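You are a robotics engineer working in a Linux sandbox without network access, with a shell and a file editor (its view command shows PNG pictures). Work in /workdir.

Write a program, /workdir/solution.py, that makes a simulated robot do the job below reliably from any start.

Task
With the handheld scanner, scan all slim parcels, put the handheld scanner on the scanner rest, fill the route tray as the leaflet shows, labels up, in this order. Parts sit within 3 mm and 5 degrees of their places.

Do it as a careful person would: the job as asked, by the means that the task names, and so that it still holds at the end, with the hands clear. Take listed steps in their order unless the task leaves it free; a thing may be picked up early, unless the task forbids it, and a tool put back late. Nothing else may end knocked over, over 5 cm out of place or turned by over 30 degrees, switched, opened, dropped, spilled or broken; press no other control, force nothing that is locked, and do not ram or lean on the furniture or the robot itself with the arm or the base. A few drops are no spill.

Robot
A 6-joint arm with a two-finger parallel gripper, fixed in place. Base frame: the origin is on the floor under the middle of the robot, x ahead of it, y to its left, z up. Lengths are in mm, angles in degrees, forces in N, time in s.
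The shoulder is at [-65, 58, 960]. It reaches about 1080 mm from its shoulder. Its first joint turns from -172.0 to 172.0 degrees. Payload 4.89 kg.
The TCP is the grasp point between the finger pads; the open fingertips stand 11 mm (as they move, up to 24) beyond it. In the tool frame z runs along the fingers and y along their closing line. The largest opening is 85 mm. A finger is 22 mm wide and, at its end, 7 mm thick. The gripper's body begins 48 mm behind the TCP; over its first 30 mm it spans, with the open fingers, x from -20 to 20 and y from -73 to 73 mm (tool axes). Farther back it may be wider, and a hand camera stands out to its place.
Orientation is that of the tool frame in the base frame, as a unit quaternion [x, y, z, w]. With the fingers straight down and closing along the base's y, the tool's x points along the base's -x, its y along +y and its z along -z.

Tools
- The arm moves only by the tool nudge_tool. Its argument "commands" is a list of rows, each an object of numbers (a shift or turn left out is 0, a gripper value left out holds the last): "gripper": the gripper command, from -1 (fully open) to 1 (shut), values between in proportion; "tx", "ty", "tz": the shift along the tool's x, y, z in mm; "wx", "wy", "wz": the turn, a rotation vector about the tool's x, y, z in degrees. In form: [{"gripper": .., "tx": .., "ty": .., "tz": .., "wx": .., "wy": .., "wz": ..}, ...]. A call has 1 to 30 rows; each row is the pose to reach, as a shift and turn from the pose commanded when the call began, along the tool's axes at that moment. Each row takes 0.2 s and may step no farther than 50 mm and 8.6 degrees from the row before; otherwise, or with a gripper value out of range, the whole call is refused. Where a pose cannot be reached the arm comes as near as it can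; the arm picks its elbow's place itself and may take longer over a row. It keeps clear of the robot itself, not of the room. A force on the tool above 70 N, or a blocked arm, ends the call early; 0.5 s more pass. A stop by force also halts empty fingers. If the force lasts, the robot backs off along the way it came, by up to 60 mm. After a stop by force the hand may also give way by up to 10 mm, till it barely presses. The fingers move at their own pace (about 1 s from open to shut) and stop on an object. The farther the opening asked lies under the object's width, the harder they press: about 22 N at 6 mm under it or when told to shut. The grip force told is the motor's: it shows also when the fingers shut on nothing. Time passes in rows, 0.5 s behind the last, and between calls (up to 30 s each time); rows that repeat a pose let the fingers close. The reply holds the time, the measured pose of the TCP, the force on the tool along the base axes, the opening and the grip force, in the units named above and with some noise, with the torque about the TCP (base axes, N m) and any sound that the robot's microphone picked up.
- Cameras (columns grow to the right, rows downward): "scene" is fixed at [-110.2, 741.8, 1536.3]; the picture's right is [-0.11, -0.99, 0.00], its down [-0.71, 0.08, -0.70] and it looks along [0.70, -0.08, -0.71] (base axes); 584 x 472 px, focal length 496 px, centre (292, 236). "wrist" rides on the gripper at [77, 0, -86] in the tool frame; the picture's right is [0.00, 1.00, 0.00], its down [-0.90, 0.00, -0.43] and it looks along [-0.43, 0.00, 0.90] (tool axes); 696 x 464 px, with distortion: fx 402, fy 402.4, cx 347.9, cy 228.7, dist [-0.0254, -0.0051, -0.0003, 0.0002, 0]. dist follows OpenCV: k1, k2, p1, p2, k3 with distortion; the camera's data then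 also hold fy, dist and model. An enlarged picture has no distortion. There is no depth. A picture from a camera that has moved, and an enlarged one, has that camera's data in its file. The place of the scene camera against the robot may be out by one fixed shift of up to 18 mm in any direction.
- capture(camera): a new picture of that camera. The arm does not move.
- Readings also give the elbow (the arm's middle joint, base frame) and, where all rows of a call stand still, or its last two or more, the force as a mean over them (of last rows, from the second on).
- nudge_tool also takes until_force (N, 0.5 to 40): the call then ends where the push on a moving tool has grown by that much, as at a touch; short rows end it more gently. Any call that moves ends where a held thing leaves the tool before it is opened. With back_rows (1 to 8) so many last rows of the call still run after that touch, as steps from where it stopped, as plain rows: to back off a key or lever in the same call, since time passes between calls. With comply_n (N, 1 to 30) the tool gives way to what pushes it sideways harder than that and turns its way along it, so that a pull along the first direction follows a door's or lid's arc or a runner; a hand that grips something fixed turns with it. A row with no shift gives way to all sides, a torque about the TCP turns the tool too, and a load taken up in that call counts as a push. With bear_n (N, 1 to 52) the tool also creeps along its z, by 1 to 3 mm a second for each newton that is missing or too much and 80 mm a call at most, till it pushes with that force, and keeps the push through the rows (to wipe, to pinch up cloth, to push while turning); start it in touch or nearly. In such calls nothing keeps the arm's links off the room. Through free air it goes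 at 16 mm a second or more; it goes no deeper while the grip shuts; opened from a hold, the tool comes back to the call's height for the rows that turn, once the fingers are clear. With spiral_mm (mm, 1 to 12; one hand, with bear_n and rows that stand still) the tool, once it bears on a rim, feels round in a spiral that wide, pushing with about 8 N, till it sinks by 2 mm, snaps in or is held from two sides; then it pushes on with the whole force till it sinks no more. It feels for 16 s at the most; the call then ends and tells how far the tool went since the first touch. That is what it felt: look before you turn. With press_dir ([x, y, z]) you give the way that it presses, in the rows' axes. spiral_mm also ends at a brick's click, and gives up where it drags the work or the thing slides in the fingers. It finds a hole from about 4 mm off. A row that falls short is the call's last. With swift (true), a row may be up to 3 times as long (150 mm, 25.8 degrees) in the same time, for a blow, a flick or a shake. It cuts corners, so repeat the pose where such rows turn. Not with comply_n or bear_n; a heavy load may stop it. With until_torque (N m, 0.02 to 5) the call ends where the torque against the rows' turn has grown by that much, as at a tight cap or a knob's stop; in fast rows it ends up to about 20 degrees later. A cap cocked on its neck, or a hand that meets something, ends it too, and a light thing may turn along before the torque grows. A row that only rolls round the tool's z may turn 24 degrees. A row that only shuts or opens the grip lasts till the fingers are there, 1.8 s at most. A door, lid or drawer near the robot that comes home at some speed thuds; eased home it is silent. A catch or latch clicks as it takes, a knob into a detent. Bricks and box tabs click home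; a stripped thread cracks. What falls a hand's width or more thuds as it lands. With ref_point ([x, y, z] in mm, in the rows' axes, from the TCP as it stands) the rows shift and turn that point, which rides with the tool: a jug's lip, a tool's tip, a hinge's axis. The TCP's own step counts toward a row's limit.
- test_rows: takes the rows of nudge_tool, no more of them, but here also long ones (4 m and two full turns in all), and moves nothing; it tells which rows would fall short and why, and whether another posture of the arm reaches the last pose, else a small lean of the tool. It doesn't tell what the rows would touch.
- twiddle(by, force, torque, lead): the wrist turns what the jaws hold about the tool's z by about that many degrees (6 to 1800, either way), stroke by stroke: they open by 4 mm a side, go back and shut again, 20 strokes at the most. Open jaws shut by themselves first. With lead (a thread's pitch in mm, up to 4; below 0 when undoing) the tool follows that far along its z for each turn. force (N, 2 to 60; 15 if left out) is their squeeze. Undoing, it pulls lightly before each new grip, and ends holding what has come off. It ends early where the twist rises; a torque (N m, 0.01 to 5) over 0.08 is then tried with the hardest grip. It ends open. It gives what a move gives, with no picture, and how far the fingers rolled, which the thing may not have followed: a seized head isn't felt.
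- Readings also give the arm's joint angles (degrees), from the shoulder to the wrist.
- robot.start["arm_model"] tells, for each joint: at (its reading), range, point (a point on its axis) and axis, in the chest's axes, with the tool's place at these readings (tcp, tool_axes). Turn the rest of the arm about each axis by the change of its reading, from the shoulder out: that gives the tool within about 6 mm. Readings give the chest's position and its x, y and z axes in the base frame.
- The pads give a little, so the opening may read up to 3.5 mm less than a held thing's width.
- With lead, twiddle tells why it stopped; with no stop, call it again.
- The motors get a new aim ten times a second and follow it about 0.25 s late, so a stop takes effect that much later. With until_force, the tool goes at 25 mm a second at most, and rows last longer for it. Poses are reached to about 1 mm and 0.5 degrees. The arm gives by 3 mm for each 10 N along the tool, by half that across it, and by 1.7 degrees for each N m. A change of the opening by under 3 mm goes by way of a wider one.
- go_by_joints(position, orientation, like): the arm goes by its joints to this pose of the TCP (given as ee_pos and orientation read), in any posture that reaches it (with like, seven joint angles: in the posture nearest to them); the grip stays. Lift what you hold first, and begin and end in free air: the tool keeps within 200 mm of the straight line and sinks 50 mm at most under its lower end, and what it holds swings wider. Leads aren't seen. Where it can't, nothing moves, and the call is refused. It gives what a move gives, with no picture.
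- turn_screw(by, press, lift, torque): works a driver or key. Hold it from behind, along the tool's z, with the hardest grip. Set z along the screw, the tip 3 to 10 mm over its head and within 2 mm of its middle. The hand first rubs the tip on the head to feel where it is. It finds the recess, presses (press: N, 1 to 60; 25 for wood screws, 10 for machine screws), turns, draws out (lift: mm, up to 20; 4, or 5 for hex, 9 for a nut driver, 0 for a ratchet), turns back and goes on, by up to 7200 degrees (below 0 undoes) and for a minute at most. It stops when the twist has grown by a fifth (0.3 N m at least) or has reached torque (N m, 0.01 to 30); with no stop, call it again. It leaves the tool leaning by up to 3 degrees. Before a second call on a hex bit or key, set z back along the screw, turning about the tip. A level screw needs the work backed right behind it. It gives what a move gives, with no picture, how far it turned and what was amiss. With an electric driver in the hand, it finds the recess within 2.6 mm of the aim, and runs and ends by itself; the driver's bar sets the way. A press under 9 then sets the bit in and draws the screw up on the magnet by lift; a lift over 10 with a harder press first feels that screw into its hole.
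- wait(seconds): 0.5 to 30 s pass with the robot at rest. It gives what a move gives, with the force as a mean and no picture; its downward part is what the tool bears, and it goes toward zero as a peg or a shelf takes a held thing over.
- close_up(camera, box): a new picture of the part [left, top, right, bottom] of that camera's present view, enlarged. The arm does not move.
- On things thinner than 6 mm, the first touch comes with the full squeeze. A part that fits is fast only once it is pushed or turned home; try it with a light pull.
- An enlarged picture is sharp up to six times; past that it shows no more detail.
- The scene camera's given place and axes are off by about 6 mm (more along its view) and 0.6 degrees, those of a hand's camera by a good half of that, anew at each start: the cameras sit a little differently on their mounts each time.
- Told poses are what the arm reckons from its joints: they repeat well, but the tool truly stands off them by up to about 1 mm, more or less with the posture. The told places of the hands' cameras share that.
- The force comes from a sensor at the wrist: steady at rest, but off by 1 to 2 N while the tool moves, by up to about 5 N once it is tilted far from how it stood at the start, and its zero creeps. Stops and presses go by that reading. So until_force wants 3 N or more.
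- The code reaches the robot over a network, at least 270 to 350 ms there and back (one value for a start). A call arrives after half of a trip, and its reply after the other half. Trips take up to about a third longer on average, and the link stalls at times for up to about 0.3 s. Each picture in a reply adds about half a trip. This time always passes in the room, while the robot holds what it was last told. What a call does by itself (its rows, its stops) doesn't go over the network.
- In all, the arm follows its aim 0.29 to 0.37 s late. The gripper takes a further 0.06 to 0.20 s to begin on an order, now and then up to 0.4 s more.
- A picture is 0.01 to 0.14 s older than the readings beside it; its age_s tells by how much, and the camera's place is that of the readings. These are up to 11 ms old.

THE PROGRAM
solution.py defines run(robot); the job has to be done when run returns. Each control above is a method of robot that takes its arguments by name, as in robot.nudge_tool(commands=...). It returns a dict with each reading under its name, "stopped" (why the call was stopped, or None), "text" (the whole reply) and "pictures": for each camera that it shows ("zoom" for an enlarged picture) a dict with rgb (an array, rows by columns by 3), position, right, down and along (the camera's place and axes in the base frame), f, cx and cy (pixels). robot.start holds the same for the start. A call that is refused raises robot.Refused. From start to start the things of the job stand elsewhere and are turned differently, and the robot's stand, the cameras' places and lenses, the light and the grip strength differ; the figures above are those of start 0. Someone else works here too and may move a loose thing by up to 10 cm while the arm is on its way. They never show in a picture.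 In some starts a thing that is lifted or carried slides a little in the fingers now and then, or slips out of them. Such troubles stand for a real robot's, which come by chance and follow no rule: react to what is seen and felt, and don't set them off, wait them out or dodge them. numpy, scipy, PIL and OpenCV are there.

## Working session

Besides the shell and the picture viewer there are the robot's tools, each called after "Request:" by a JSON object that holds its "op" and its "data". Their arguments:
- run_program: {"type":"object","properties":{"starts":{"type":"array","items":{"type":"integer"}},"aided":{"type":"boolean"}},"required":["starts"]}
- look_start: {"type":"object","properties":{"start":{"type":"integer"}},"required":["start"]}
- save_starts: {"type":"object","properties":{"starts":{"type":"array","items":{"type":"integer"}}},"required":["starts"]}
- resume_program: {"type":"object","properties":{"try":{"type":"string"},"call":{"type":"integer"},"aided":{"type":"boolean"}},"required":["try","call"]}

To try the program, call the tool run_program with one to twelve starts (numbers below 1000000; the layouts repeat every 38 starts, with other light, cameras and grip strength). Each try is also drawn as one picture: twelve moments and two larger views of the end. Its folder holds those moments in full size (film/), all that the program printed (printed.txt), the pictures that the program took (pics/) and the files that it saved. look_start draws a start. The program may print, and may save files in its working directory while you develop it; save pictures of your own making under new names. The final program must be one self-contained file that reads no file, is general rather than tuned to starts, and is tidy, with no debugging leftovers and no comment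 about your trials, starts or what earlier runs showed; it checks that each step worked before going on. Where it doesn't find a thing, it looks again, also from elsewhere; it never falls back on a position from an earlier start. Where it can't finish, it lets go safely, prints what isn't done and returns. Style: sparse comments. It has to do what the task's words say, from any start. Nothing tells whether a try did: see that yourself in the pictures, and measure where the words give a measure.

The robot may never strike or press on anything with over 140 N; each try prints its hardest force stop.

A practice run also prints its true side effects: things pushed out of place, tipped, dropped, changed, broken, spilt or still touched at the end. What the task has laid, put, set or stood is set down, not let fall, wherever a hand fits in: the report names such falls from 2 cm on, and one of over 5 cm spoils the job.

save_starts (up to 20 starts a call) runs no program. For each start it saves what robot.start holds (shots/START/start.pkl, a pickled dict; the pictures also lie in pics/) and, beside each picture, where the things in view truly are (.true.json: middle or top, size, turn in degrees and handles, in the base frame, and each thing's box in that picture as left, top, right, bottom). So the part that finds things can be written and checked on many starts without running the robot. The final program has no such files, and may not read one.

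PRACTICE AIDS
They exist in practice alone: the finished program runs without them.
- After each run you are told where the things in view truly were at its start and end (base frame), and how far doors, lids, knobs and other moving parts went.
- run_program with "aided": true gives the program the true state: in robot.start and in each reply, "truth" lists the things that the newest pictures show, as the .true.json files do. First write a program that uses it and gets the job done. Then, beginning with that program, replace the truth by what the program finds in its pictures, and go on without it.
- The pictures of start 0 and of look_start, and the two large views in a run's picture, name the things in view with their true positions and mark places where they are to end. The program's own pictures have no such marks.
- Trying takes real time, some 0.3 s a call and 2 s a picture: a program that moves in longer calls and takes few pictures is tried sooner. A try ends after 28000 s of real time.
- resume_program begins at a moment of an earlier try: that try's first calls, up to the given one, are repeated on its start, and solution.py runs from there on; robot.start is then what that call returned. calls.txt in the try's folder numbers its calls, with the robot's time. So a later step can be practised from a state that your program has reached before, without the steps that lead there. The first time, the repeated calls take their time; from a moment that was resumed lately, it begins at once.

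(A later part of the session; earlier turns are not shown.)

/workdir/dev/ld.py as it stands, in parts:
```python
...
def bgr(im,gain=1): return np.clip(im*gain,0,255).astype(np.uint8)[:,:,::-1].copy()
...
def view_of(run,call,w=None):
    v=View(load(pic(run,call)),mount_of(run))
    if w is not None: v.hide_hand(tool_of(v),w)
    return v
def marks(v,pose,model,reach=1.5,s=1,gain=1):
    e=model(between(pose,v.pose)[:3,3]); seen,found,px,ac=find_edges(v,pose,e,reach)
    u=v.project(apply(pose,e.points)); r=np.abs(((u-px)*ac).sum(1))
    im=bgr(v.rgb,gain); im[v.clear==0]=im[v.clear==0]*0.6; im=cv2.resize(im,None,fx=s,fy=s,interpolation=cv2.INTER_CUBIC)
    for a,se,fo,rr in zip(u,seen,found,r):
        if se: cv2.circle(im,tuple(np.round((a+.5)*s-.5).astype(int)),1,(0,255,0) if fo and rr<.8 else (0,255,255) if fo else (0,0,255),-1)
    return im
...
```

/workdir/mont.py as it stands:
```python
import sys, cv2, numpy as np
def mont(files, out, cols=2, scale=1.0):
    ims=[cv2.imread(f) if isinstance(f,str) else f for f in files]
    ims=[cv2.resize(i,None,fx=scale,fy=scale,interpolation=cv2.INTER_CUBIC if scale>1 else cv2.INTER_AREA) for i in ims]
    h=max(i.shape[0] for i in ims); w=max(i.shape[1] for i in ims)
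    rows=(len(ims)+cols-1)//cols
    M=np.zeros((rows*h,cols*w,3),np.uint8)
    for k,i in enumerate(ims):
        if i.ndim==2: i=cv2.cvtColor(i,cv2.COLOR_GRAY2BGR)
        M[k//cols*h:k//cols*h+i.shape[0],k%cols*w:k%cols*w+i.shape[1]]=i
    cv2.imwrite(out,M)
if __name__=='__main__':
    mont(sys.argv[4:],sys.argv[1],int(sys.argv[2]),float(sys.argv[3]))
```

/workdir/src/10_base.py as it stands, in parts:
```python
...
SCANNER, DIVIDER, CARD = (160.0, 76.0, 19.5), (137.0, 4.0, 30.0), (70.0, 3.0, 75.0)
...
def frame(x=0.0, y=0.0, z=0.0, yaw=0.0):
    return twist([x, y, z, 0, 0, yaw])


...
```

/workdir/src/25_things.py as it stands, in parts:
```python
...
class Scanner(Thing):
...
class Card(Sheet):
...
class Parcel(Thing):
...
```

Request:
{"op": "run_program", "data": {"starts": [13,1,2,3,4,5,6,7], "aided": true}}

```text
start 13: the program ran to its end; ended at 925 s after 467 calls; force stops 0; side effects: none; picture: runs/029_start13/film.png
truly, at the start (base frame, mm): handheld scanner middle [816.0, 129.0, 820.0], turned -49.0 degrees; scanner rest top [816.0, 129.0, 810.0], turned -49.0 degrees; slim parcel middle [350.0, 602.0, 783.0], turned -46.0 degrees; slim parcel middle [379.0, 830.0, 780.0], turned -51.0 degrees; slim parcel middle [415.0, 659.0, 785.0], turned 129.0 degrees; slim parcel middle [250.0, 716.0, 781.0], turned -52.0 degrees; slim parcel middle [479.0, 715.0, 782.0], turned -47.0 degrees; slim parcel middle [314.0, 773.0, 784.0], turned 134.0 degrees; white divider middle [670.0, 200.0, 774.0], turned -49.0 degrees; white divider middle [700.0, 227.0, 774.0], turned -49.0 degrees; white divider middle [730.0, 253.0, 774.0], turned -49.0 degrees; white divider middle [760.0, 280.0, 774.0], turned -49.0 degrees; orange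 route card middle [790.0, 306.0, 796.0], turned -49.0 degrees; front scan key middle [772.0, 90.0, 829.0], slid to -0.0 (shut 0.0, open 1.0)
truly, at the end (base frame, mm): handheld scanner middle [817.0, 130.0, 820.0], turned -49.0 degrees; scanner rest top [816.0, 129.0, 810.0], turned -48.0 degrees; slim parcel middle [600.0, 578.0, 785.0], turned -49.0 degrees; slim parcel middle [542.0, 527.0, 782.0], turned -49.0 degrees; slim parcel middle [485.0, 477.0, 787.0], turned -49.0 degrees; slim parcel middle [694.0, 470.0, 783.0], turned -49.0 degrees; slim parcel middle [638.0, 419.0, 784.0], turned -48.0 degrees; slim parcel middle [581.0, 369.0, 786.0], turned -49.0 degrees; white divider middle [571.0, 553.0, 771.0], turned -48.0 degrees; white divider middle [514.0, 502.0, 771.0], turned -49.0 degrees; white divider middle [666.0, 444.0, 771.0], turned -49.0 degrees; white divider middle [609.0, 394.0, 771.0], turned -49.0 degrees; orange route card middle [681.0, 552.0, 799.0], turned -49.0 degrees; front scan key middle [772.0, 91.0, 829.0], slid to -0.0 (shut 0.0, open 1.0); left scan key middle [801.0, 166.0, 820.0], slid to -0.0 (shut 0.0, open 1.0); right scan key middle [850.0, 110.0, 820.0], slid to -0.0 (shut 0.0, open 1.0)
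truly, parts that move: front scan key slides from 0 (shut) to 1 (open) mm: -0 at the start, -0 to -0 on the way, -0 at the end; left scan key slides from 0 (shut) to 1 (open) mm: -0 at the start, -0 to 1.3 on the way, -0 at the end; right scan key slides from 0 (shut) to 1 (open) mm: -0 at the start, -0 to 1.3 on the way, -0 at the end; scanner power key slides from 0 (shut) to 1 (open) mm: -0 at the start, -0 to -0 on the way, -0 at the end

start 1: the program ran to its end; ended at 1003 s after 468 calls; force stops 0; side effects: none; picture: runs/029_start1/film.png
truly, at the start (base frame, mm): handheld scanner middle [805.0, 125.0, 820.0], turned -50.0 degrees; scanner rest top [805.0, 125.0, 810.0], turned -50.0 degrees; slim parcel middle [350.0, 602.0, 783.0], turned -46.0 degrees; slim parcel middle [379.0, 830.0, 780.0], turned -51.0 degrees; slim parcel middle [415.0, 659.0, 785.0], turned 129.0 degrees; slim parcel middle [250.0, 716.0, 781.0], turned -52.0 degrees; slim parcel middle [479.0, 715.0, 782.0], turned -47.0 degrees; slim parcel middle [314.0, 773.0, 784.0], turned 134.0 degrees; white divider middle [660.0, 200.0, 774.0], turned -50.0 degrees; white divider middle [691.0, 225.0, 774.0], turned -50.0 degrees; white divider middle [721.0, 251.0, 774.0], turned -50.0 degrees; white divider middle [752.0, 277.0, 774.0], turned -50.0 degrees; orange route card middle [782.0, 302.0, 796.0], turned -50.0 degrees; front scan key middle [759.0, 87.0, 829.0], slid to -0.0 (shut 0.0, open 1.0); left scan key middle [790.0, 161.0, 820.0], slid to -0.0 (shut 0.0, open 1.0); wooden parts stand middle [760.0, 205.0, 780.0], turned -50.0 degrees
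truly, at the end (base frame, mm): handheld scanner middle [806.0, 125.0, 820.0], turned -50.0 degrees; scanner rest top [805.0, 125.0, 810.0], turned -50.0 degrees; slim parcel middle [601.0, 578.0, 785.0], turned -49.0 degrees; slim parcel middle [543.0, 528.0, 782.0], turned -48.0 degrees; slim parcel middle [487.0, 477.0, 787.0], turned -49.0 degrees; slim parcel middle [696.0, 470.0, 783.0], turned -49.0 degrees; slim parcel middle [638.0, 420.0, 784.0], turned -49.0 degrees; slim parcel middle [580.0, 370.0, 786.0], turned -48.0 degrees; white divider middle [572.0, 553.0, 771.0], turned -49.0 degrees; white divider middle [515.0, 503.0, 771.0], turned -49.0 degrees; white divider middle [667.0, 445.0, 771.0], turned -49.0 degrees; white divider middle [609.0, 395.0, 771.0], turned -49.0 degrees; orange route card middle [681.0, 554.0, 799.0], turned -49.0 degrees; front scan key middle [760.0, 87.0, 829.0], slid to -0.0 (shut 0.0, open 1.0); left scan key middle [791.0, 162.0, 820.0], slid to -0.0 (shut 0.0, open 1.0); wooden parts stand middle [760.0, 205.0, 780.0], turned -50.0 degrees
truly, parts that move: front scan key slides from 0 (shut) to 1 (open) mm: -0 at the start, -0 to -0 on the way, -0 at the end; left scan key slides from 0 (shut) to 1 (open) mm: -0 at the start, -0 to 1.3 on the way, -0 at the end; right scan key slides from 0 (shut) to 1 (open) mm: -0 at the start, -0 to 1.3 on the way, -0 at the end; scanner power key slides from 0 (shut) to 1 (open) mm: -0 at the start, -0 to -0 on the way, -0 at the end
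[27] scanner: the arm stopped short (stopped in row 6: the held thing left the tool; the commanded pose is now the measured one)

start 2: the program ran to its end; ended at 914 s after 455 calls; force stops 0; side effects: none; picture: runs/029_start2/film.png
truly, at the start (base frame, mm): handheld scanner middle [889.0, 64.0, 820.0], turned -47.0 degrees; scanner rest top [889.0, 64.0, 810.0], turned -47.0 degrees; slim parcel middle [386.0, 566.0, 783.0], turned -46.0 degrees; slim parcel middle [415.0, 794.0, 780.0], turned -51.0 degrees; slim parcel middle [450.0, 623.0, 785.0], turned 129.0 degrees; slim parcel middle [285.0, 681.0, 781.0], turned -52.0 degrees; slim parcel middle [515.0, 680.0, 782.0], turned -47.0 degrees; slim parcel middle [350.0, 737.0, 784.0], turned 134.0 degrees; white divider middle [740.0, 130.0, 774.0], turned -47.0 degrees; white divider middle [769.0, 158.0, 774.0], turned -47.0 degrees; white divider middle [798.0, 185.0, 774.0], turned -47.0 degrees; white divider middle [827.0, 213.0, 774.0], turned -47.0 degrees; orange route card middle [856.0, 240.0, 796.0], turned -47.0 degrees; grey inbound tray middle [400.0, 680.0, 756.0], turned -49.0 degrees
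truly, at the end (base frame, mm): handheld scanner middle [889.0, 64.0, 820.0], turned -46.0 degrees; scanner rest top [889.0, 64.0, 810.0], turned -47.0 degrees; slim parcel middle [386.0, 566.0, 783.0], turned -46.0 degrees; slim parcel middle [415.0, 794.0, 780.0], turned -51.0 degrees; slim parcel middle [523.0, 442.0, 787.0], turned -49.0 degrees; slim parcel middle [285.0, 681.0, 781.0], turned -52.0 degrees; slim parcel middle [515.0, 680.0, 782.0], turned -47.0 degrees; slim parcel middle [350.0, 737.0, 784.0], turned 134.0 degrees; white divider middle [607.0, 518.0, 771.0], turned -49.0 degrees; white divider middle [550.0, 468.0, 771.0], turned -49.0 degrees; white divider middle [702.0, 410.0, 771.0], turned -49.0 degrees; white divider middle [646.0, 358.0, 771.0], turned -49.0 degrees; orange route card middle [717.0, 518.0, 799.0], turned -48.0 degrees; grey inbound tray middle [400.0, 680.0, 756.0], turned -49.0 degrees; route leaflet middle [698.0, 777.0, 883.0], turned -51.0 degrees
truly, parts that move: front scan key slides from 0 (shut) to 1 (open) mm: -0 at the start, -0 to -0 on the way, -0 at the end; left scan key slides from 0 (shut) to 1 (open) mm: -0 at the start, -0 to 1.2 on the way, -0 at the end; right scan key slides from 0 (shut) to 1 (open) mm: -0 at the start, -0 to 1.2 on the way, -0 at the end; scanner power key slides from 0 (shut) to 1 (open) mm: -0 at the start, -0 to -0 on the way, -0 at the end
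[366] parcel K-22: the fingers did not get round it
[378] parcel K-22: the fingers did not get round it
[391] parcel K-22: the fingers did not get round it
[402] parcel K-22: the fingers did not get round it
[415] parcel K-22: the fingers did not get round it
[428] parcel K-22: the fingers did not get round it
[441] parcel K-22: the fingers did not get round it
[454] parcel K-22: the fingers did not get round it
[454] Stopped: the parcel K-22 could not be put in its place. Not done: put the parcels in the tray; check that the scanner is still on its rest.

start 3: the program ran to its end; ended at 944 s after 467 calls; force stops 0; side effects: none; picture: runs/029_start3/film.png
truly, at the start (base frame, mm): handheld scanner middle [862.0, 167.0, 820.0], turned -47.0 degrees; scanner rest top [862.0, 168.0, 810.0], turned -47.0 degrees; slim parcel middle [386.0, 637.0, 783.0], turned -46.0 degrees; slim parcel middle [415.0, 865.0, 780.0], turned -51.0 degrees; slim parcel middle [450.0, 694.0, 785.0], turned 129.0 degrees; slim parcel middle [285.0, 751.0, 781.0], turned -52.0 degrees; slim parcel middle [515.0, 751.0, 782.0], turned -47.0 degrees; slim parcel middle [350.0, 808.0, 784.0], turned 134.0 degrees; white divider middle [714.0, 235.0, 774.0], turned -47.0 degrees; white divider middle [744.0, 262.0, 774.0], turned -47.0 degrees; white divider middle [773.0, 289.0, 774.0], turned -47.0 degrees; white divider middle [803.0, 316.0, 774.0], turned -47.0 degrees; orange route card middle [832.0, 344.0, 796.0], turned -47.0 degrees; front scan key middle [819.0, 127.0, 829.0], slid to -0.0 (shut 0.0, open 1.0); left scan key middle [846.0, 203.0, 820.0], slid to -0.0 (shut 0.0, open 1.0); wooden parts stand middle [814.0, 245.0, 780.0], turned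 -47.0 degrees
truly, at the end (base frame, mm): handheld scanner middle [863.0, 168.0, 820.0], turned -47.0 degrees; scanner rest top [863.0, 168.0, 810.0], turned -47.0 degrees; slim parcel middle [636.0, 614.0, 785.0], turned -49.0 degrees; slim parcel middle [579.0, 563.0, 782.0], turned -49.0 degrees; slim parcel middle [520.0, 513.0, 787.0], turned -49.0 degrees; slim parcel middle [730.0, 506.0, 783.0], turned -49.0 degrees; slim parcel middle [673.0, 455.0, 784.0], turned -49.0 degrees; slim parcel middle [616.0, 405.0, 786.0], turned -48.0 degrees; white divider middle [607.0, 588.0, 771.0], turned -49.0 degrees; white divider middle [549.0, 538.0, 771.0], turned -48.0 degrees; white divider middle [701.0, 480.0, 771.0], turned -49.0 degrees; white divider middle [645.0, 430.0, 771.0], turned -49.0 degrees; orange route card middle [717.0, 589.0, 799.0], turned -49.0 degrees; front scan key middle [820.0, 128.0, 829.0], slid to -0.0 (shut 0.0, open 1.0); left scan key middle [847.0, 203.0, 820.0], slid to -0.0 (shut 0.0, open 1.0); wooden parts stand middle [814.0, 245.0, 780.0], turned -47.0 degrees
truly, parts that move: front scan key slides from 0 (shut) to 1 (open) mm: -0 at the start, -0 to -0 on the way, -0 at the end; left scan key slides from 0 (shut) to 1 (open) mm: -0 at the start, -0 to 1.3 on the way, -0 at the end; right scan key slides from 0 (shut) to 1 (open) mm: -0 at the start, -0 to 1.3 on the way, -0 at the end; scanner power key slides from 0 (shut) to 1 (open) mm: -0 at the start, -0 to -0 on the way, -0 at the end

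start 4: the program ran to its end; ended at 936 s after 467 calls; force stops 0; side effects: none; picture: runs/029_start4/film.png
truly, at the start (base frame, mm): handheld scanner middle [860.0, 146.0, 820.0], turned -47.0 degrees; scanner rest top [860.0, 146.0, 810.0], turned -47.0 degrees; slim parcel middle [386.0, 637.0, 783.0], turned -46.0 degrees; slim parcel middle [414.0, 865.0, 780.0], turned -51.0 degrees; slim parcel middle [450.0, 694.0, 785.0], turned 129.0 degrees; slim parcel middle [285.0, 751.0, 781.0], turned -52.0 degrees; slim parcel middle [515.0, 751.0, 782.0], turned -47.0 degrees; slim parcel middle [350.0, 808.0, 784.0], turned 134.0 degrees; white divider middle [711.0, 213.0, 774.0], turned -47.0 degrees; white divider middle [740.0, 240.0, 774.0], turned -47.0 degrees; white divider middle [769.0, 267.0, 774.0], turned -47.0 degrees; white divider middle [799.0, 295.0, 774.0], turned -47.0 degrees; orange route card middle [828.0, 322.0, 796.0], turned -47.0 degrees; front scan key middle [817.0, 106.0, 829.0], slid to -0.0 (shut 0.0, open 1.0)
truly, at the end (base frame, mm): handheld scanner middle [859.0, 146.0, 820.0], turned -47.0 degrees; scanner rest top [860.0, 146.0, 810.0], turned -47.0 degrees; slim parcel middle [636.0, 613.0, 785.0], turned -49.0 degrees; slim parcel middle [579.0, 564.0, 782.0], turned -49.0 degrees; slim parcel middle [522.0, 513.0, 787.0], turned -49.0 degrees; slim parcel middle [730.0, 505.0, 783.0], turned -49.0 degrees; slim parcel middle [674.0, 455.0, 784.0], turned -49.0 degrees; slim parcel middle [616.0, 405.0, 786.0], turned -49.0 degrees; white divider middle [607.0, 588.0, 771.0], turned -49.0 degrees; white divider middle [550.0, 538.0, 771.0], turned -49.0 degrees; white divider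 middle [702.0, 480.0, 771.0], turned -49.0 degrees; white divider middle [645.0, 430.0, 771.0], turned -49.0 degrees; orange route card middle [717.0, 589.0, 799.0], turned -49.0 degrees; front scan key middle [816.0, 105.0, 829.0], slid to -0.0 (shut 0.0, open 1.0); left scan key middle [842.0, 181.0, 820.0], slid to -0.0 (shut 0.0, open 1.0); right scan key middle [893.0, 127.0, 820.0], slid to -0.0 (shut 0.0, open 1.0)
truly, parts that move: front scan key slides from 0 (shut) to 1 (open) mm: -0 at the start, -0 to -0 on the way, -0 at the end; left scan key slides from 0 (shut) to 1 (open) mm: -0 at the start, -0 to 1.3 on the way, -0 at the end; right scan key slides from 0 (shut) to 1 (open) mm: -0 at the start, -0 to 1.3 on the way, -0 at the end; scanner power key slides from 0 (shut) to 1 (open) mm: -0 at the start, -0 to -0 on the way, -0 at the end

start 5: the program ran to its end; ended at 1137 s after 542 calls; force stops 0; side effects: none; picture: runs/029_start5/film.png
truly, at the start (base frame, mm): handheld scanner middle [920.0, -45.0, 820.0], turned -52.0 degrees; scanner rest top [920.0, -45.0, 810.0], turned -52.0 degrees; slim parcel middle [421.0, 460.0, 783.0], turned -46.0 degrees; slim parcel middle [450.0, 688.0, 780.0], turned -51.0 degrees; slim parcel middle [486.0, 517.0, 785.0], turned 129.0 degrees; slim parcel middle [321.0, 575.0, 781.0], turned -52.0 degrees; slim parcel middle [550.0, 574.0, 782.0], turned -47.0 degrees; slim parcel middle [385.0, 631.0, 784.0], turned 134.0 degrees; white divider middle [778.0, 34.0, 774.0], turned -52.0 degrees; white divider middle [809.0, 59.0, 774.0], turned -52.0 degrees; white divider middle [841.0, 83.0, 774.0], turned -52.0 degrees; white divider middle [872.0, 108.0, 774.0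], turned -52.0 degrees; orange route card middle [903.0, 133.0, 796.0], turned -52.0 degrees; blue route tray middle [665.0, 335.0, 768.0], turned -49.0 degrees; front scan key middle [874.0, -82.0, 829.0], slid to -0.0 (shut 0.0, open 1.0); left scan key middle [907.0, -8.0, 820.0], slid to -0.0 (shut 0.0, open 1.0)
truly, at the end (base frame, mm): handheld scanner middle [920.0, -45.0, 820.0], turned -52.0 degrees; scanner rest top [920.0, -45.0, 810.0], turned -52.0 degrees; slim parcel middle [672.0, 436.0, 785.0], turned -48.0 degrees; slim parcel middle [614.0, 386.0, 782.0], turned -49.0 degrees; slim parcel middle [557.0, 336.0, 787.0], turned -49.0 degrees; slim parcel middle [767.0, 329.0, 783.0], turned -49.0 degrees; slim parcel middle [709.0, 278.0, 784.0], turned -49.0 degrees; slim parcel middle [652.0, 228.0, 786.0], turned -49.0 degrees; white divider middle [643.0, 411.0, 771.0], turned -48.0 degrees; white divider middle [586.0, 361.0, 771.0], turned -48.0 degrees; white divider middle [737.0, 303.0, 771.0], turned -48.0 degrees; white divider middle [680.0, 254.0, 771.0], turned -48.0 degrees; orange route card middle [753.0, 411.0, 799.0], turned -49.0 degrees; front scan key middle [874.0, -82.0, 829.0], slid to -0.0 (shut 0.0, open 1.0); left scan key middle [907.0, -8.0, 820.0], slid to -0.0 (shut 0.0, open 1.0); wooden parts stand middle [878.0, 36.0, 780.0], turned -52.0 degrees
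truly, parts that move: front scan key slides from 0 (shut) to 1 (open) mm: -0 at the start, -0 to -0 on the way, -0 at the end; left scan key slides from 0 (shut) to 1 (open) mm: -0 at the start, -0 to 1.3 on the way, -0 at the end; right scan key slides from 0 (shut) to 1 (open) mm: -0 at the start, -0 to 1.3 on the way, -0 at the end; scanner power key slides from 0 (shut) to 1 (open) mm: -0 at the start, -0 to -0 on the way, -0 at the end
[122] scanner: the arm stopped short (stopped in row 6: the held thing left the tool; the commanded pose is now the measured one)
[363] route card: the arm stopped short (stopped in row 6: the held thing left the tool; the commanded pose is now the measured one)
[447] parcel K-14: the arm stopped short (stopped in row 8: the held thing left the tool; the commanded pose is now the measured one)

start 6: the program ran to its end; ended at 648 s after 311 calls; force stops 0; side effects: scanner was dropped, not set down; handheld scanner was let fall 6 cm into its place; picture: runs/029_start6/film.png
truly, at the start (base frame, mm): handheld scanner middle [885.0, 38.0, 820.0], turned -55.0 degrees; scanner rest top [885.0, 38.0, 810.0], turned -55.0 degrees; slim parcel middle [386.0, 567.0, 783.0], turned -46.0 degrees; slim parcel middle [414.0, 794.0, 780.0], turned -51.0 degrees; slim parcel middle [450.0, 623.0, 785.0], turned 129.0 degrees; slim parcel middle [285.0, 681.0, 781.0], turned -52.0 degrees; slim parcel middle [515.0, 680.0, 782.0], turned -47.0 degrees; slim parcel middle [350.0, 737.0, 784.0], turned 134.0 degrees; white divider middle [746.0, 124.0, 774.0], turned -55.0 degrees; white divider middle [779.0, 147.0, 774.0], turned -55.0 degrees; white divider middle [812.0, 170.0, 774.0], turned -55.0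 degrees; white divider middle [844.0, 193.0, 774.0], turned -55.0 degrees; orange route card middle [877.0, 216.0, 796.0], turned -55.0 degrees; grey inbound tray middle [400.0, 680.0, 756.0], turned -49.0 degrees
truly, at the end (base frame, mm): handheld scanner middle [617.0, 400.0, 791.0], turned 2.0 degrees; scanner rest top [885.0, 38.0, 810.0], turned -55.0 degrees; slim parcel middle [386.0, 567.0, 783.0], turned -46.0 degrees; slim parcel middle [414.0, 794.0, 780.0], turned -51.0 degrees; slim parcel middle [450.0, 623.0, 785.0], turned 129.0 degrees; slim parcel middle [285.0, 681.0, 781.0], turned -52.0 degrees; slim parcel middle [515.0, 680.0, 782.0], turned -47.0 degrees; slim parcel middle [350.0, 737.0, 784.0], turned 134.0 degrees; white divider middle [746.0, 124.0, 774.0], turned -55.0 degrees; white divider middle [779.0, 147.0, 774.0], turned -55.0 degrees; white divider middle [812.0, 170.0, 774.0], turned -55.0 degrees; white divider middle [844.0, 193.0, 774.0], turned -55.0 degrees; orange route card middle [877.0, 216.0, 796.0], turned -55.0 degrees; grey inbound tray middle [400.0, 680.0, 756.0], turned -49.0 degrees; left scan key middle [581.0, 410.0, 801.0], slid to -0.0 (shut 0.0, open 1.0); blue route tray middle [630.0, 441.0, 768.0], turned -49.0 degrees
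truly, parts that move: front scan key slides from 0 (shut) to 1 (open) mm: -0 at the start, -0 to -0 on the way, -0 at the end; left scan key slides from 0 (shut) to 1 (open) mm: -0 at the start, -0 to 1.2 on the way, -0 at the end; right scan key slides from 0 (shut) to 1 (open) mm: -0 at the start, -0 to 1.2 on the way, 1.2 at the end; scanner power key slides from 0 (shut) to 1 (open) mm: -0 at the start, -0 to -0 on the way, -0 at the end

[198] scanner: the scanner could not be put in its place
[200] scanner: no grip is within reach
[202] scanner: no grip is within reach
[204] scanner: no grip is within reach
[206] scanner: no grip is within reach
[208] scanner: no grip is within reach
[210] scanner: no grip is within reach
[214] scanner: no grip is within reach
[216] scanner: no grip is within reach
[216] scanner: the scanner could not be put in its place
[218] scanner: no grip is within reach
[220] scanner: no grip is within reach
[222] scanner: no grip is within reach
[231] scanner: no grip is within reach
[235] scanner: no grip is within reach
[237] scanner: no grip is within reach
[239] scanner: no grip is within reach
[241] scanner: no grip is within reach
[241] scanner: the scanner could not be put in its place
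[243] scanner: no grip is within reach
[245] scanner: no grip is within reach
[247] scanner: no grip is within reach
[249] scanner: no grip is within reach
[251] scanner: no grip is within reach
[253] scanner: no grip is within reach
[255] scanner: no grip is within reach
[257] scanner: no grip is within reach
[257] scanner: the scanner could not be put in its place
[259] scanner: no grip is within reach
[261] scanner: no grip is within reach
[263] scanner: no grip is within reach
[270] scanner: no grip is within reach
[272] scanner: no grip is within reach
[274] scanner: no grip is within reach
[276] scanner: no grip is within reach
[278] scanner: no grip is within reach
[278] scanner: the scanner could not be put in its place
[280] scanner: no grip is within reach
[282] scanner: no grip is within reach
[284] scanner: no grip is within reach
[286] scanner: no grip is within reach
[288] scanner: no grip is within reach
[290] scanner: no grip is within reach
[292] scanner: no grip is within reach
[294] scanner: no grip is within reach
[294] scanner: the scanner could not be put in its place
[296] scanner: no grip is within reach
[298] scanner: no grip is within reach
[300] scanner: no grip is within reach
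[302] scanner: no grip is within reach
[304] scanner: no grip is within reach
[306] scanner: no grip is within reach
[308] scanner: no grip is within reach
[310] scanner: no grip is within reach
[310] scanner: the scanner could not be put in its place
[310] Stopped: the parcel M-05 could not be scanned. Not done: scan the parcels; put the scanner on its rest; insert the dividers; insert the route card; put the parcels in the tray; check that the scanner is still on its rest.

start 7: the program ran to its end; ended at 1169 s after 515 calls; force stops 0; side effects: none; picture: runs/029_start7/film.png
truly, at the start (base frame, mm): handheld scanner middle [883.0, 95.0, 820.0], turned -59.0 degrees; scanner rest top [883.0, 95.0, 810.0], turned -59.0 degrees; slim parcel middle [421.0, 602.0, 783.0], turned -46.0 degrees; slim parcel middle [450.0, 830.0, 780.0], turned -51.0 degrees; slim parcel middle [485.0, 659.0, 785.0], turned 129.0 degrees; slim parcel middle [321.0, 716.0, 781.0], turned -52.0 degrees; slim parcel middle [550.0, 715.0, 782.0], turned -47.0 degrees; slim parcel middle [385.0, 773.0, 784.0], turned 134.0 degrees; white divider middle [752.0, 191.0, 774.0], turned -59.0 degrees; white divider middle [786.0, 212.0, 774.0], turned -59.0 degrees; white divider middle [820.0, 233.0, 774.0], turned -59.0 degrees; white divider middle [854.0, 253.0, 774.0], turned -59.0 degrees; orange route card middle [889.0, 274.0, 796.0], turned -59.0 degrees; blue route tray middle [665.0, 477.0, 768.0], turned -49.0 degrees
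truly, at the end (base frame, mm): handheld scanner middle [884.0, 97.0, 820.0], turned -59.0 degrees; scanner rest top [884.0, 96.0, 810.0], turned -59.0 degrees; slim parcel middle [421.0, 602.0, 783.0], turned -46.0 degrees; slim parcel middle [450.0, 830.0, 780.0], turned -51.0 degrees; slim parcel middle [485.0, 659.0, 785.0], turned 129.0 degrees; slim parcel middle [321.0, 716.0, 781.0], turned -52.0 degrees; slim parcel middle [550.0, 715.0, 782.0], turned -47.0 degrees; slim parcel middle [385.0, 773.0, 784.0], turned 134.0 degrees; white divider middle [642.0, 553.0, 771.0], turned -49.0 degrees; white divider middle [585.0, 503.0, 771.0], turned -49.0 degrees; white divider middle [737.0, 444.0, 771.0], turned -49.0 degrees; white divider middle [680.0, 395.0, 771.0], turned -49.0 degrees; orange route card middle [889.0, 274.0, 796.0], turned -59.0 degrees; left scan key middle [875.0, 135.0, 820.0], slid to -0.0 (shut 0.0, open 1.0); front scan key middle [833.0, 66.0, 829.0], slid to -0.0 (shut 0.0, open 1.0); big parcel middle [1093.0, 333.0, 988.0], turned -21.0 degrees
truly, parts that move: front scan key slides from 0 (shut) to 1 (open) mm: -0 at the start, -0 to -0 on the way, -0 at the end; right scan key slides from 0 (shut) to 1 (open) mm: -0 at the start, -0 to 1.2 on the way, -0 at the end; left scan key slides from 0 (shut) to 1 (open) mm: -0 at the start, -0 to 1.2 on the way, -0 at the end; scanner power key slides from 0 (shut) to 1 (open) mm: -0 at the start, -0 to -0 on the way, -0 at the end
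[222] divider 1: the arm stopped short (stopped in row 7: the held thing left the tool; the commanded pose is now the measured one)
[342] route card: it is not where it was seen
[367] route card: it is not where it was seen
[392] route card: it is not where it was seen
[414] route card: the fingers did not get round it
[439] route card: it is not where it was seen
[464] route card: it is not where it was seen
[489] route card: it is not where it was seen
[514] route card: it is not where it was seen
[514] Stopped: the route card could not be put in its place. Not done: insert the route card; put the parcels in the tray; check that the scanner is still on its rest.
```

```bash
cd /workdir; ./lg 029_start2 354 380 | cut -c1-170; echo; ./lg 029_start6 160 201 | cut -c1-170 | grep -v "track route tray"; echo;  ./lg 029_start7 312 345 | cut -c1-170
```

```text
 [354 t=707] STOP row 5: touch F=[ 0.3 -1. -1.3] at [521.1 443.1 815.9] w=52.8
 [354] feel step 2.0 left [ 0.36 0.48 30.78] F=[ 0.3 -1. -1.3] w=52.8
 [357] track route tray ok d=[-0.15 0.33 0. 0. -0. -0.01] share=0.76 n=445 at [626.15 437.6 756. -48.53]
 [357] track parcel K-37 ok d=[-0.19 1.1 0.91 0. -0. 0.24] share=0.81 n=112 at [522.22 442.1 818.91 -48.3 ]
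 [357 t=711] sits: parcel K-37 True [-0.19 1.1 0.91 0. -0. 0.24]
 [357 t=711] choose: parcel K-22 grip [-0. 1.45 2.7 ] z [ 0. -0.07 -1. ] x -1.0 place [-72. 0. 52. 0. 0. 0.]
 [360] track parcel K-22 ok d=[ 0.26 1.16 0.45 0. -0. -0.09] share=0.89 n=162 at [413.87 793.8 806.66 -50.52]
 [364] feel step 5.0 left [ 0.32 -0.62 0.75] F=[ 0.1 -0.1 0.4] w=66.3
 [365] track parcel K-22 FAIL d=[ 0.23 0.15 0. 0. -0. 0.02] share=0.51 n=111 at [414.13 793.71 806.66 -50.5 ]
!! parcel K-22: the fingers did not get round it
 [369] track parcel K-22 ok d=[ 0.23 -0.59 2.69 0. -0. -1.98] share=1.00 n=152 at [412.24 792.05 808.69 -50.52]
 [369] track parcel K-14 ok d=[-0.02 0.4 -0.33 0. -0. 0.01] share=0.89 n=119 at [384.68 566.31 815.57 -45.49]
 [369] track parcel M-41 ok d=[ 0.47 -0.73 -0.34 0. 0. -0.02] share=1.00 n=124 at [348.09 735.45 818.86 134.53]
 [369] track parcel M-18 ok d=[ 0.04 1.09 -1.04 0. -0. -0. ] share=1.00 n=103 at [512.04 679.26 813.64 -46.48]
 [369] track parcel M-05 ok d=[-0.25 0.45 -0.15 0. -0. -0.03] share=0.99 n=123 at [284.78 679.35 811.99 -51.59]
 [369 t=736] choose: parcel K-22 grip [-0. 1.45 2.7 ] z [ 0. -0.07 -1. ] x -1.0 place [-72. 0. 52. 0. 0. 0.]
 [373] track parcel K-22 ok d=[-0.25 2.04 -1.94 0. -0. -0.02] share=0.90 n=163 at [413.66 793.54 806.76 -50.54]
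 [376] feel step 5.0 left [ 0.23 -0.06 0.65] F=[ 0.6 -0.7 1. ] w=66.3
 [377] track parcel K-22 FAIL d=[-0.03 0.26 0. 0. -0. 0.05] share=0.51 n=112 at [413.84 793.73 806.76 -50.49]
!! parcel K-22: the fingers did not get round it

 [160 t=336] STOP row 6: touch F=[ 0.6 2. -2.9] at [681.1 392.6 784.9] w=75.2
 [160] feel step 2.0 left [ 0.15 -0.53 29.61] F=[ 0.6 2. -2.9] w=75.2
 [163] track scanner ok d=[ 0.08 -0.04 0.19 0. 0. 0.02] share=1.00 n=106 at [673.71 384.41 775.69 48.25]
 [163 t=340] choose: scanner grip [10.24 0. 1.11] z [ 0.57 -0. -0.82] x 0.8 place [72. 0. 19.5 0. 0. 97. ]
 [165] track scanner ok d=[ 0.04 -0.03 0.01 0. 0. -0. ] share=1.00 n=78 at [673.66 384.34 775.69 48.22]
 [169] feel step 5.0 left [-0.28 0.03 0.79] F=[0.8 1.8 0.3] w=85.1
 [170] track scanner ok d=[-0.06 -0.13 0. 0. 0. -0.03] share=1.00 n=66 at [673.71 384.21 775.69 48.2 ]
 [171] shut w=75.2 f=30.1
 [173] track scanner ok d=[ 0.21 0.47 -0.39 -0. 0.41 -0.3 ] share=1.00 n=66 at [673.59 385.09 824.98 48.2 ]
 [174 t=359] STOP row 12: the held thing left the tool; the F=[0.9 0.8 0.2] at [549.1 460. 874.4] w=0.0
!! scanner: the arm stopped short (row 12: the held thing left the tool; the commanded pose is now the measured one)
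 [175] shut w=0.0 f=24.9
 [179] track scanner ok d=[ 1.65 -2.62 0.11 0. 0. -0.28] share=0.56 n=84 at [396.22 540.83 829.61 -45.07]
 [179 t=371] choose: scanner grip [-14. 0. -2.59] z [ 0. 0. -1.] x -1.0 place [72. 0. 19.5 0. 0. 97. ]
 [182] track scanner FAIL d=[ 4.78 4.7 -13.73 5.29 1.01 1.39] share=0.39 n=61 at [402.92 540.77 815.88 -43.72]
 [184] track scanner ok d=[ -0.23 0.81 2.22 -10.1 -1.85 -0.32] share=0.77 n=93 at [403.63 567.79 785.82 -46.5 ]
!! scanner: no grip is within reach
 [186] track scanner ok d=[ 0.99 -0.08 -3.46 -0. 0. -0.04] share=0.73 n=91 at [403.9 566.52 782.46 -46.54]
!! scanner: no grip is within reach
 [188] track scanner ok d=[ 0.04 -0.27 1.02 0. 0. 0.1 ] share=0.81 n=97 at [403.85 566.45 783.52 -46.44]
!! scanner: no grip is within reach
 [190] track scanner ok d=[ -1. -0.16 6.58 -10.89 -2.52 -1.71] share=0.79 n=93 at [403.32 566.19 784.94 -46.95]
!! scanner: no grip is within reach
 [192] track scanner ok d=[-0.08 -0.01 -0.07 -0. -0. 0.15] share=0.75 n=93 at [403.24 566.23 784.88 -46.79]
!! scanner: no grip is within reach
 [194] track scanner ok d=[ 0.13 0.8 -1.08 -0. 0. -0.08] share=0.77 n=94 at [403.8 566.5 783.67 -46.87]
!! scanner: no grip is within reach
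 [196] track scanner ok d=[-0.11 -0.66 0.54 0. -0. -0.07] share=0.75 n=93 at [403.31 566.22 784.33 -46.94]
!! scanner: no grip is within reach
 [198] track scanner ok d=[ 0.07 -0.02 0.11 0. 0. 0.13] share=0.75 n=92 at [403.35 566.17 784.44 -46.81]
!! scanner: no grip is within reach
!! scanner: the scanner could not be put in its place
 [200] track scanner ok d=[ 0.03 0.24 -0.4 -0. 0. -0.06] share=0.77 n=92 at [403.5 566.25 784.01 -46.87]
!! scanner: no grip is within reach

 [314] feel step 4.0 left [-0.07 0.09 -0.16] F=[-0.6 0.4 1.1] w=4.0
 [315] feel step 1.0 left [0.53 0.39 0.24] F=[-0.3 0.2 1.4] w=4.0
 [316 t=665] STOP row 14: touch F=[0.7 0.7 2.8] at [708.6 362.3 797.2] w=4.0
 [316] feel step 2.0 left [ 0.33 0.19 29.54] F=[0.7 0.7 2.8] w=4.0
 [319] track route tray ok d=[ 0.08 0.06 0. 0. -0. 0.04] share=0.74 n=337 at [660.12 474.86 756. -48.58]
 [319] track divider 4 ok d=[-0.65 0.27 -0.73 0. -0. 0.11] share=1.00 n=94 at [679.03 396.39 785.27 -48.47]
 [319 t=669] sits: divider 4 True [-0.65 0.27 -0.73 0. -0. 0.11]
 [321] track route tray ok d=[ 0.32 -0.23 0. 0. -0. -0.02] share=0.95 n=674 at [660.15 474.47 756. -48.61]
 [321] track divider 1 ok d=[ 0.27 0.05 0. 0. -0. -0.01] share=1.00 n=47 at [640.97 553.82 785.29 -48.58]
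 [321 t=675] sits: divider 1 True [-0.21 0.08 -0.71 0. -0. 0.03]
 [321] track divider 2 ok d=[ 0.3 0.03 0. 0. -0. 0.08] share=1.00 n=50 at [584.14 503.35 785.7 -48.47]
 [321 t=675] sits: divider 2 True [ 0.08 0.07 -0.3 0. -0. 0.14]
 [321] track divider 3 ok d=[ 0.11 -0.05 0. 0. -0. 0.06] share=1.00 n=47 at [736.05 445.31 785.27 -48.53]
 [321 t=675] sits: divider 3 True [ 0.06 -0.35 -0.73 0. -0. 0.08]
 [321] track divider 4 ok d=[ 0.01 0.16 0. 0. -0. 0.08] share=1.00 n=47 at [679.16 396.09 785.27 -48.42]
 [321 t=675] sits: divider 4 True [-0.64 0.43 -0.73 0. -0. 0.19]
 [321 t=675] choose: route card grip [8.35 0. 4.7 ] z [-0.34 0. -0.94] x -0.9 place [ 0. 121. 80. 0. 0. 0.]
 [324] track stand ok d=[-0.27 -0.03 0. 0. -0. 0.03] share=0.94 n=198 at [851.21 182.99 758. -58.66]
 [326] track stand ok d=[-0.38 -0.17 0. 0. -0. -0.22] share=1.00 n=298 at [850.86 183.22 758. -58.83]
 [328] track route card ok d=[-0.47 1.83 0. 0. -0. -0.1 ] share=1.00 n=27 at [889.76 276.45 829. -58.71]
 [328 t=693] choose: route card grip [8.35 0. 4.7 ] z [-0.34 0. -0.94] x -0.9 place [ 0. 121. 80. 0. 0. 0.]
 [331] track stand ok d=[ 0.51 0.12 0. 0. -0. 0.14] share=0.69 n=160 at [851.24 182.85 758. -58.69]
 [333] track stand ok d=[-0.62 -0.14 0. 0. -0. -0.22] share=1.00 n=298 at [850.79 183.3 758. -58.83]
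 [335] track route card ok d=[ 0.31 1.65 0. 0. -0. 0.04] share=1.00 n=27 at [889.6 276.55 829. -58.8 ]
 [335 t=711] choose: route card grip [8.35 0. 4.7 ] z [-0.34 0. -0.94] x -0.9 place [ 0. 121. 80. 0. 0. 0.]
 [338] track stand ok d=[ 0.46 0.22 0. 0. -0. 0.16] share=0.69 n=160 at [851.22 183.02 758. -58.66]
 [340] track stand ok d=[-0.26 -0.27 0. 0. -0. -0.23] share=1.00 n=298 at [850.86 183.1 758. -58.84]
 [342] track route card ok d=[ 0.41 1.47 0. 0. -0. 0.11] share=1.00 n=27 at [889.59 276.27 829. -58.75]
!! route card: it is not where it was seen
 [344] track stand ok d=[-0.48 -0.14 0. 0. -0. -0.23] share=1.00 n=298 at [850.49 183.43 758. -58.84]
```

```bash
cd /workdir && cat > tmp/a5.py <<'E'
exec(open('dev/ld.py').read())
p=Parcel('K-22'); v=view_of('029_start2',365,66.3); a=marks(v,frame(414.13,793.71,806.66,-50.5),p.edges)
c=Card('c',CARD); v=view_of('029_start7',324,14); b=marks(v,frame(889,274,833.7,-58.8),c.edges,3)
s=Scanner('s',SCANNER); v=view_of('029_start6',179,85); cc=bgr(v.rgb)
v=view_of('029_start6',184,85); d=bgr(v.rgb)
cv2.imwrite('tmp/m1.png',np.vstack([np.hstack([a,b]),np.hstack([cc,d])]))
E
python3 tmp/a5.py; grep -E "^\s+\[(324|331)\]" runs/029_start7/log.txt; ./lg 029_start6 201 311 | grep -E "track scanner|STOP|shut|choose" | awk 'NR>8 && NR<50' | cut -c1-150
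```

```text
    [324] track stand ok d=[-0.27 -0.03  0.    0.   -0.    0.03] share=0.94 n=198 at [851.21 182.99 758.   -58.66]
    [324] track route card FAIL d=[ 10.28  -0.26 -21.53   0.    -0.    -0.09] share=0.00 n=45 at [893.45 266.93 812.17 -58.75]
    [331] track stand ok d=[ 0.51  0.12  0.    0.   -0.    0.14] share=0.69 n=160 at [851.24 182.85 758.   -58.69]
    [331] track route card FAIL d=[ 10.1   -1.9  -16.69   0.    -0.    -0.13] share=0.00 n=45 at [893.54 266.56 812.31 -58.7 ]
 [220] track scanner ok d=[-0.01 -0.07 0.32 -0. 0. 0.02] share=0.71 n=89 at [369.15 739.57 777.76 -45.07]
 [222] track scanner ok d=[-2.36 -2.49 9.16 0. 0. -0.76] share=0.71 n=88 at [403.19 550.09 782.66 -45.55]
 [224] track scanner FAIL d=[ -0.99 -1.81 9.43 -10.68 -0.75 -0.31] share=0.75 n=93 at [403.38 566.97 785.53 -45.84]
 [226] track scanner ok d=[-1.37 0.24 0.66 0. 0. -0.11] share=0.65 n=83 at [378.98 556.04 830.16 -44.9 ]
 [226 t=472] choose: scanner grip [-14. 0. -2.59] z [ 0. 0. -1.] x -1.0 place [72. 0. 19.5 0. 0. 97. ]
 [229] track scanner FAIL d=[ 4.37 3.89 -5.4 4.3 11.71 3.05] share=0.47 n=59 at [384.82 555.72 824.76 -42.31]
 [231] track scanner ok d=[ 7.33 13.19 -24.28 0. 0. -0.4 ] share=0.76 n=91 at [404.77 565.94 781.22 -45.19]
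 [235] track scanner ok d=[ -7.17 -12.05 -24.15 0. 0. 3.02] share=0.60 n=82 at [409.54 558.31 781.35 134.23]
 [237] track scanner ok d=[ -0.26 2.34 1.55 -11.01 -2.35 -1.5 ] share=0.71 n=90 at [402.6 566.6 785.8 -46.75]
 [239] track scanner ok d=[ 0.77 0.49 -1.31 -0. -0. -0.03] share=0.75 n=92 at [403.34 566.16 784.46 -46.77]
 [241] track scanner ok d=[ 0.18 -0.27 0.51 0. -0. 0.07] share=0.77 n=95 at [403.33 565.94 785.01 -46.71]
 [243] track scanner ok d=[ -0.15 2.33 1.37 -10.82 -1.76 -1.17] share=0.79 n=95 at [403.51 565.95 784.4 -46.38]
 [245] track scanner ok d=[ 0.03 -0.14 0.34 -0. 0. 0.05] share=0.80 n=96 at [403.46 565.89 784.76 -46.33]
 [247] track scanner ok d=[-0.33 0.25 -0.45 0. -0. -0.02] share=0.79 n=94 at [403.36 566.23 784.26 -46.35]
 [249] track scanner ok d=[ 0.33 0.16 -0.2 0. 0. 0. ] share=0.79 n=94 at [403.68 566.07 784.05 -46.35]
 [251] track scanner ok d=[ 0.04 -0.19 -0.04 -0. 0. -0.12] share=0.75 n=92 at [403.57 565.91 784.05 -46.46]
 [253] track scanner ok d=[-0.42 -0.18 0.94 0. -0. 0.1 ] share=0.79 n=94 at [403.25 566.24 785. -46.36]
 [255] track scanner ok d=[ 0.35 0.2 -0.14 0. 0. -0.12] share=0.77 n=93 at [403.62 566.1 784.83 -46.48]
 [257] track scanner ok d=[-0.26 0.23 -0.69 0. -0. 0.09] share=0.79 n=97 at [403.52 566.33 784.1 -46.4 ]
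 [259] track scanner ok d=[-0.12 -0.48 0.69 -0. 0. -0.07] share=0.80 n=96 at [403.18 566.2 784.86 -46.47]
 [261] track scanner ok d=[ 0.28 0.36 -0.48 -0. -0. -0. ] share=0.77 n=93 at [403.58 566.17 784.33 -46.47]
 [263] track scanner ok d=[-7.42 5.66 17.4 8.1 6.54 2.63] share=0.81 n=97 at [299.01 693.26 763.85 131.82]
 [265] track scanner ok d=[-7.85 -8.71 23.84 0. 0. -0.76] share=0.56 n=80 at [375.48 560. 829.34 -45.55]
 [265 t=554] choose: scanner grip [-14. 0. -2.59] z [ 0. 0. -1.] x -1.0 place [72. 0. 19.5 0. 0. 97. ]
 [268] track scanner FAIL d=[ 3.9 5.72 -12.62 -0.36 -1.11 -0.59] share=0.50 n=60 at [382.29 561.22 816.72 -46.14]
 [270] track scanner ok d=[ 4.87 12.48 -23.75 0. 0. -0.32] share=0.71 n=87 at [404.7 565.49 781.75 -45.11]
 [272] track scanner ok d=[ -0.21 1.07 1.25 -10.98 -2.12 -0.65] share=0.77 n=92 at [403.24 566.16 784. -46.67]
 [274] track scanner ok d=[ 0.12 0.16 0.79 0. -0. -0.04] share=0.75 n=93 at [403.52 566.31 784.75 -46.7 ]
 [276] track scanner ok d=[ 0.17 -0.11 -0.44 0. 0. 0.24] share=0.79 n=95 at [403.51 566.04 784.35 -46.46]
 [278] track scanner ok d=[-0.31 -0.65 1.64 0. 0. -0.21] share=0.75 n=92 at [403.02 566.08 786.07 -46.67]
 [280] track scanner ok d=[ 0.03 0.39 -0.83 -0. 0. -0.08] share=0.75 n=92 at [403.23 566.19 785.18 -46.75]
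 [282] track scanner ok d=[ 0.15 0.21 -0.16 0. 0. 0.06] share=0.79 n=93 at [403.46 566.21 784.98 -46.69]
 [284] track scanner ok d=[ 0.03 0.07 -0.05 -0. 0. 0. ] share=0.77 n=92 at [403.53 566.22 784.93 -46.69]
 [286] track scanner ok d=[-0.07 0.33 -1.05 -0. -0. 0.21] share=0.77 n=93 at [403.6 566.33 783.83 -46.47]
 [288] track scanner ok d=[-0.06 -0.89 1.06 0. -0. -0.04] share=0.79 n=96 at [403.04 565.94 785.04 -46.52]
 [290] track scanner ok d=[-0.01 -0.11 0.11 0. -0. -0.08] share=0.79 n=94 at [402.97 565.89 785.18 -46.6 ]
 [292] track scanner ok d=[ 0.01 0.31 0.4 0. 0. -0.04] share=0.77 n=93 at [403.23 566.15 785.51 -46.64]
 [294] track scanner ok d=[-0.03 0.09 -0.21 -0. 0. 0.02] share=0.77 n=92 at [403.26 566.2 785.28 -46.61]
 [296] track scanner ok d=[-0.02 0.06 -0.06 -0. -0. 0.05] share=0.79 n=94 at [403.27 566.25 785.21 -46.57]
 [298] track scanner ok d=[ 0.19 0.11 -0.81 -0. -0. 0.09] share=0.81 n=97 at [403.39 566.05 784.4 -46.47]
 [300] track scanner ok d=[-0.04 -0.19 0.33 -0. 0. -0.07] share=0.75 n=93 at [403.26 566. 784.75 -46.54]
```

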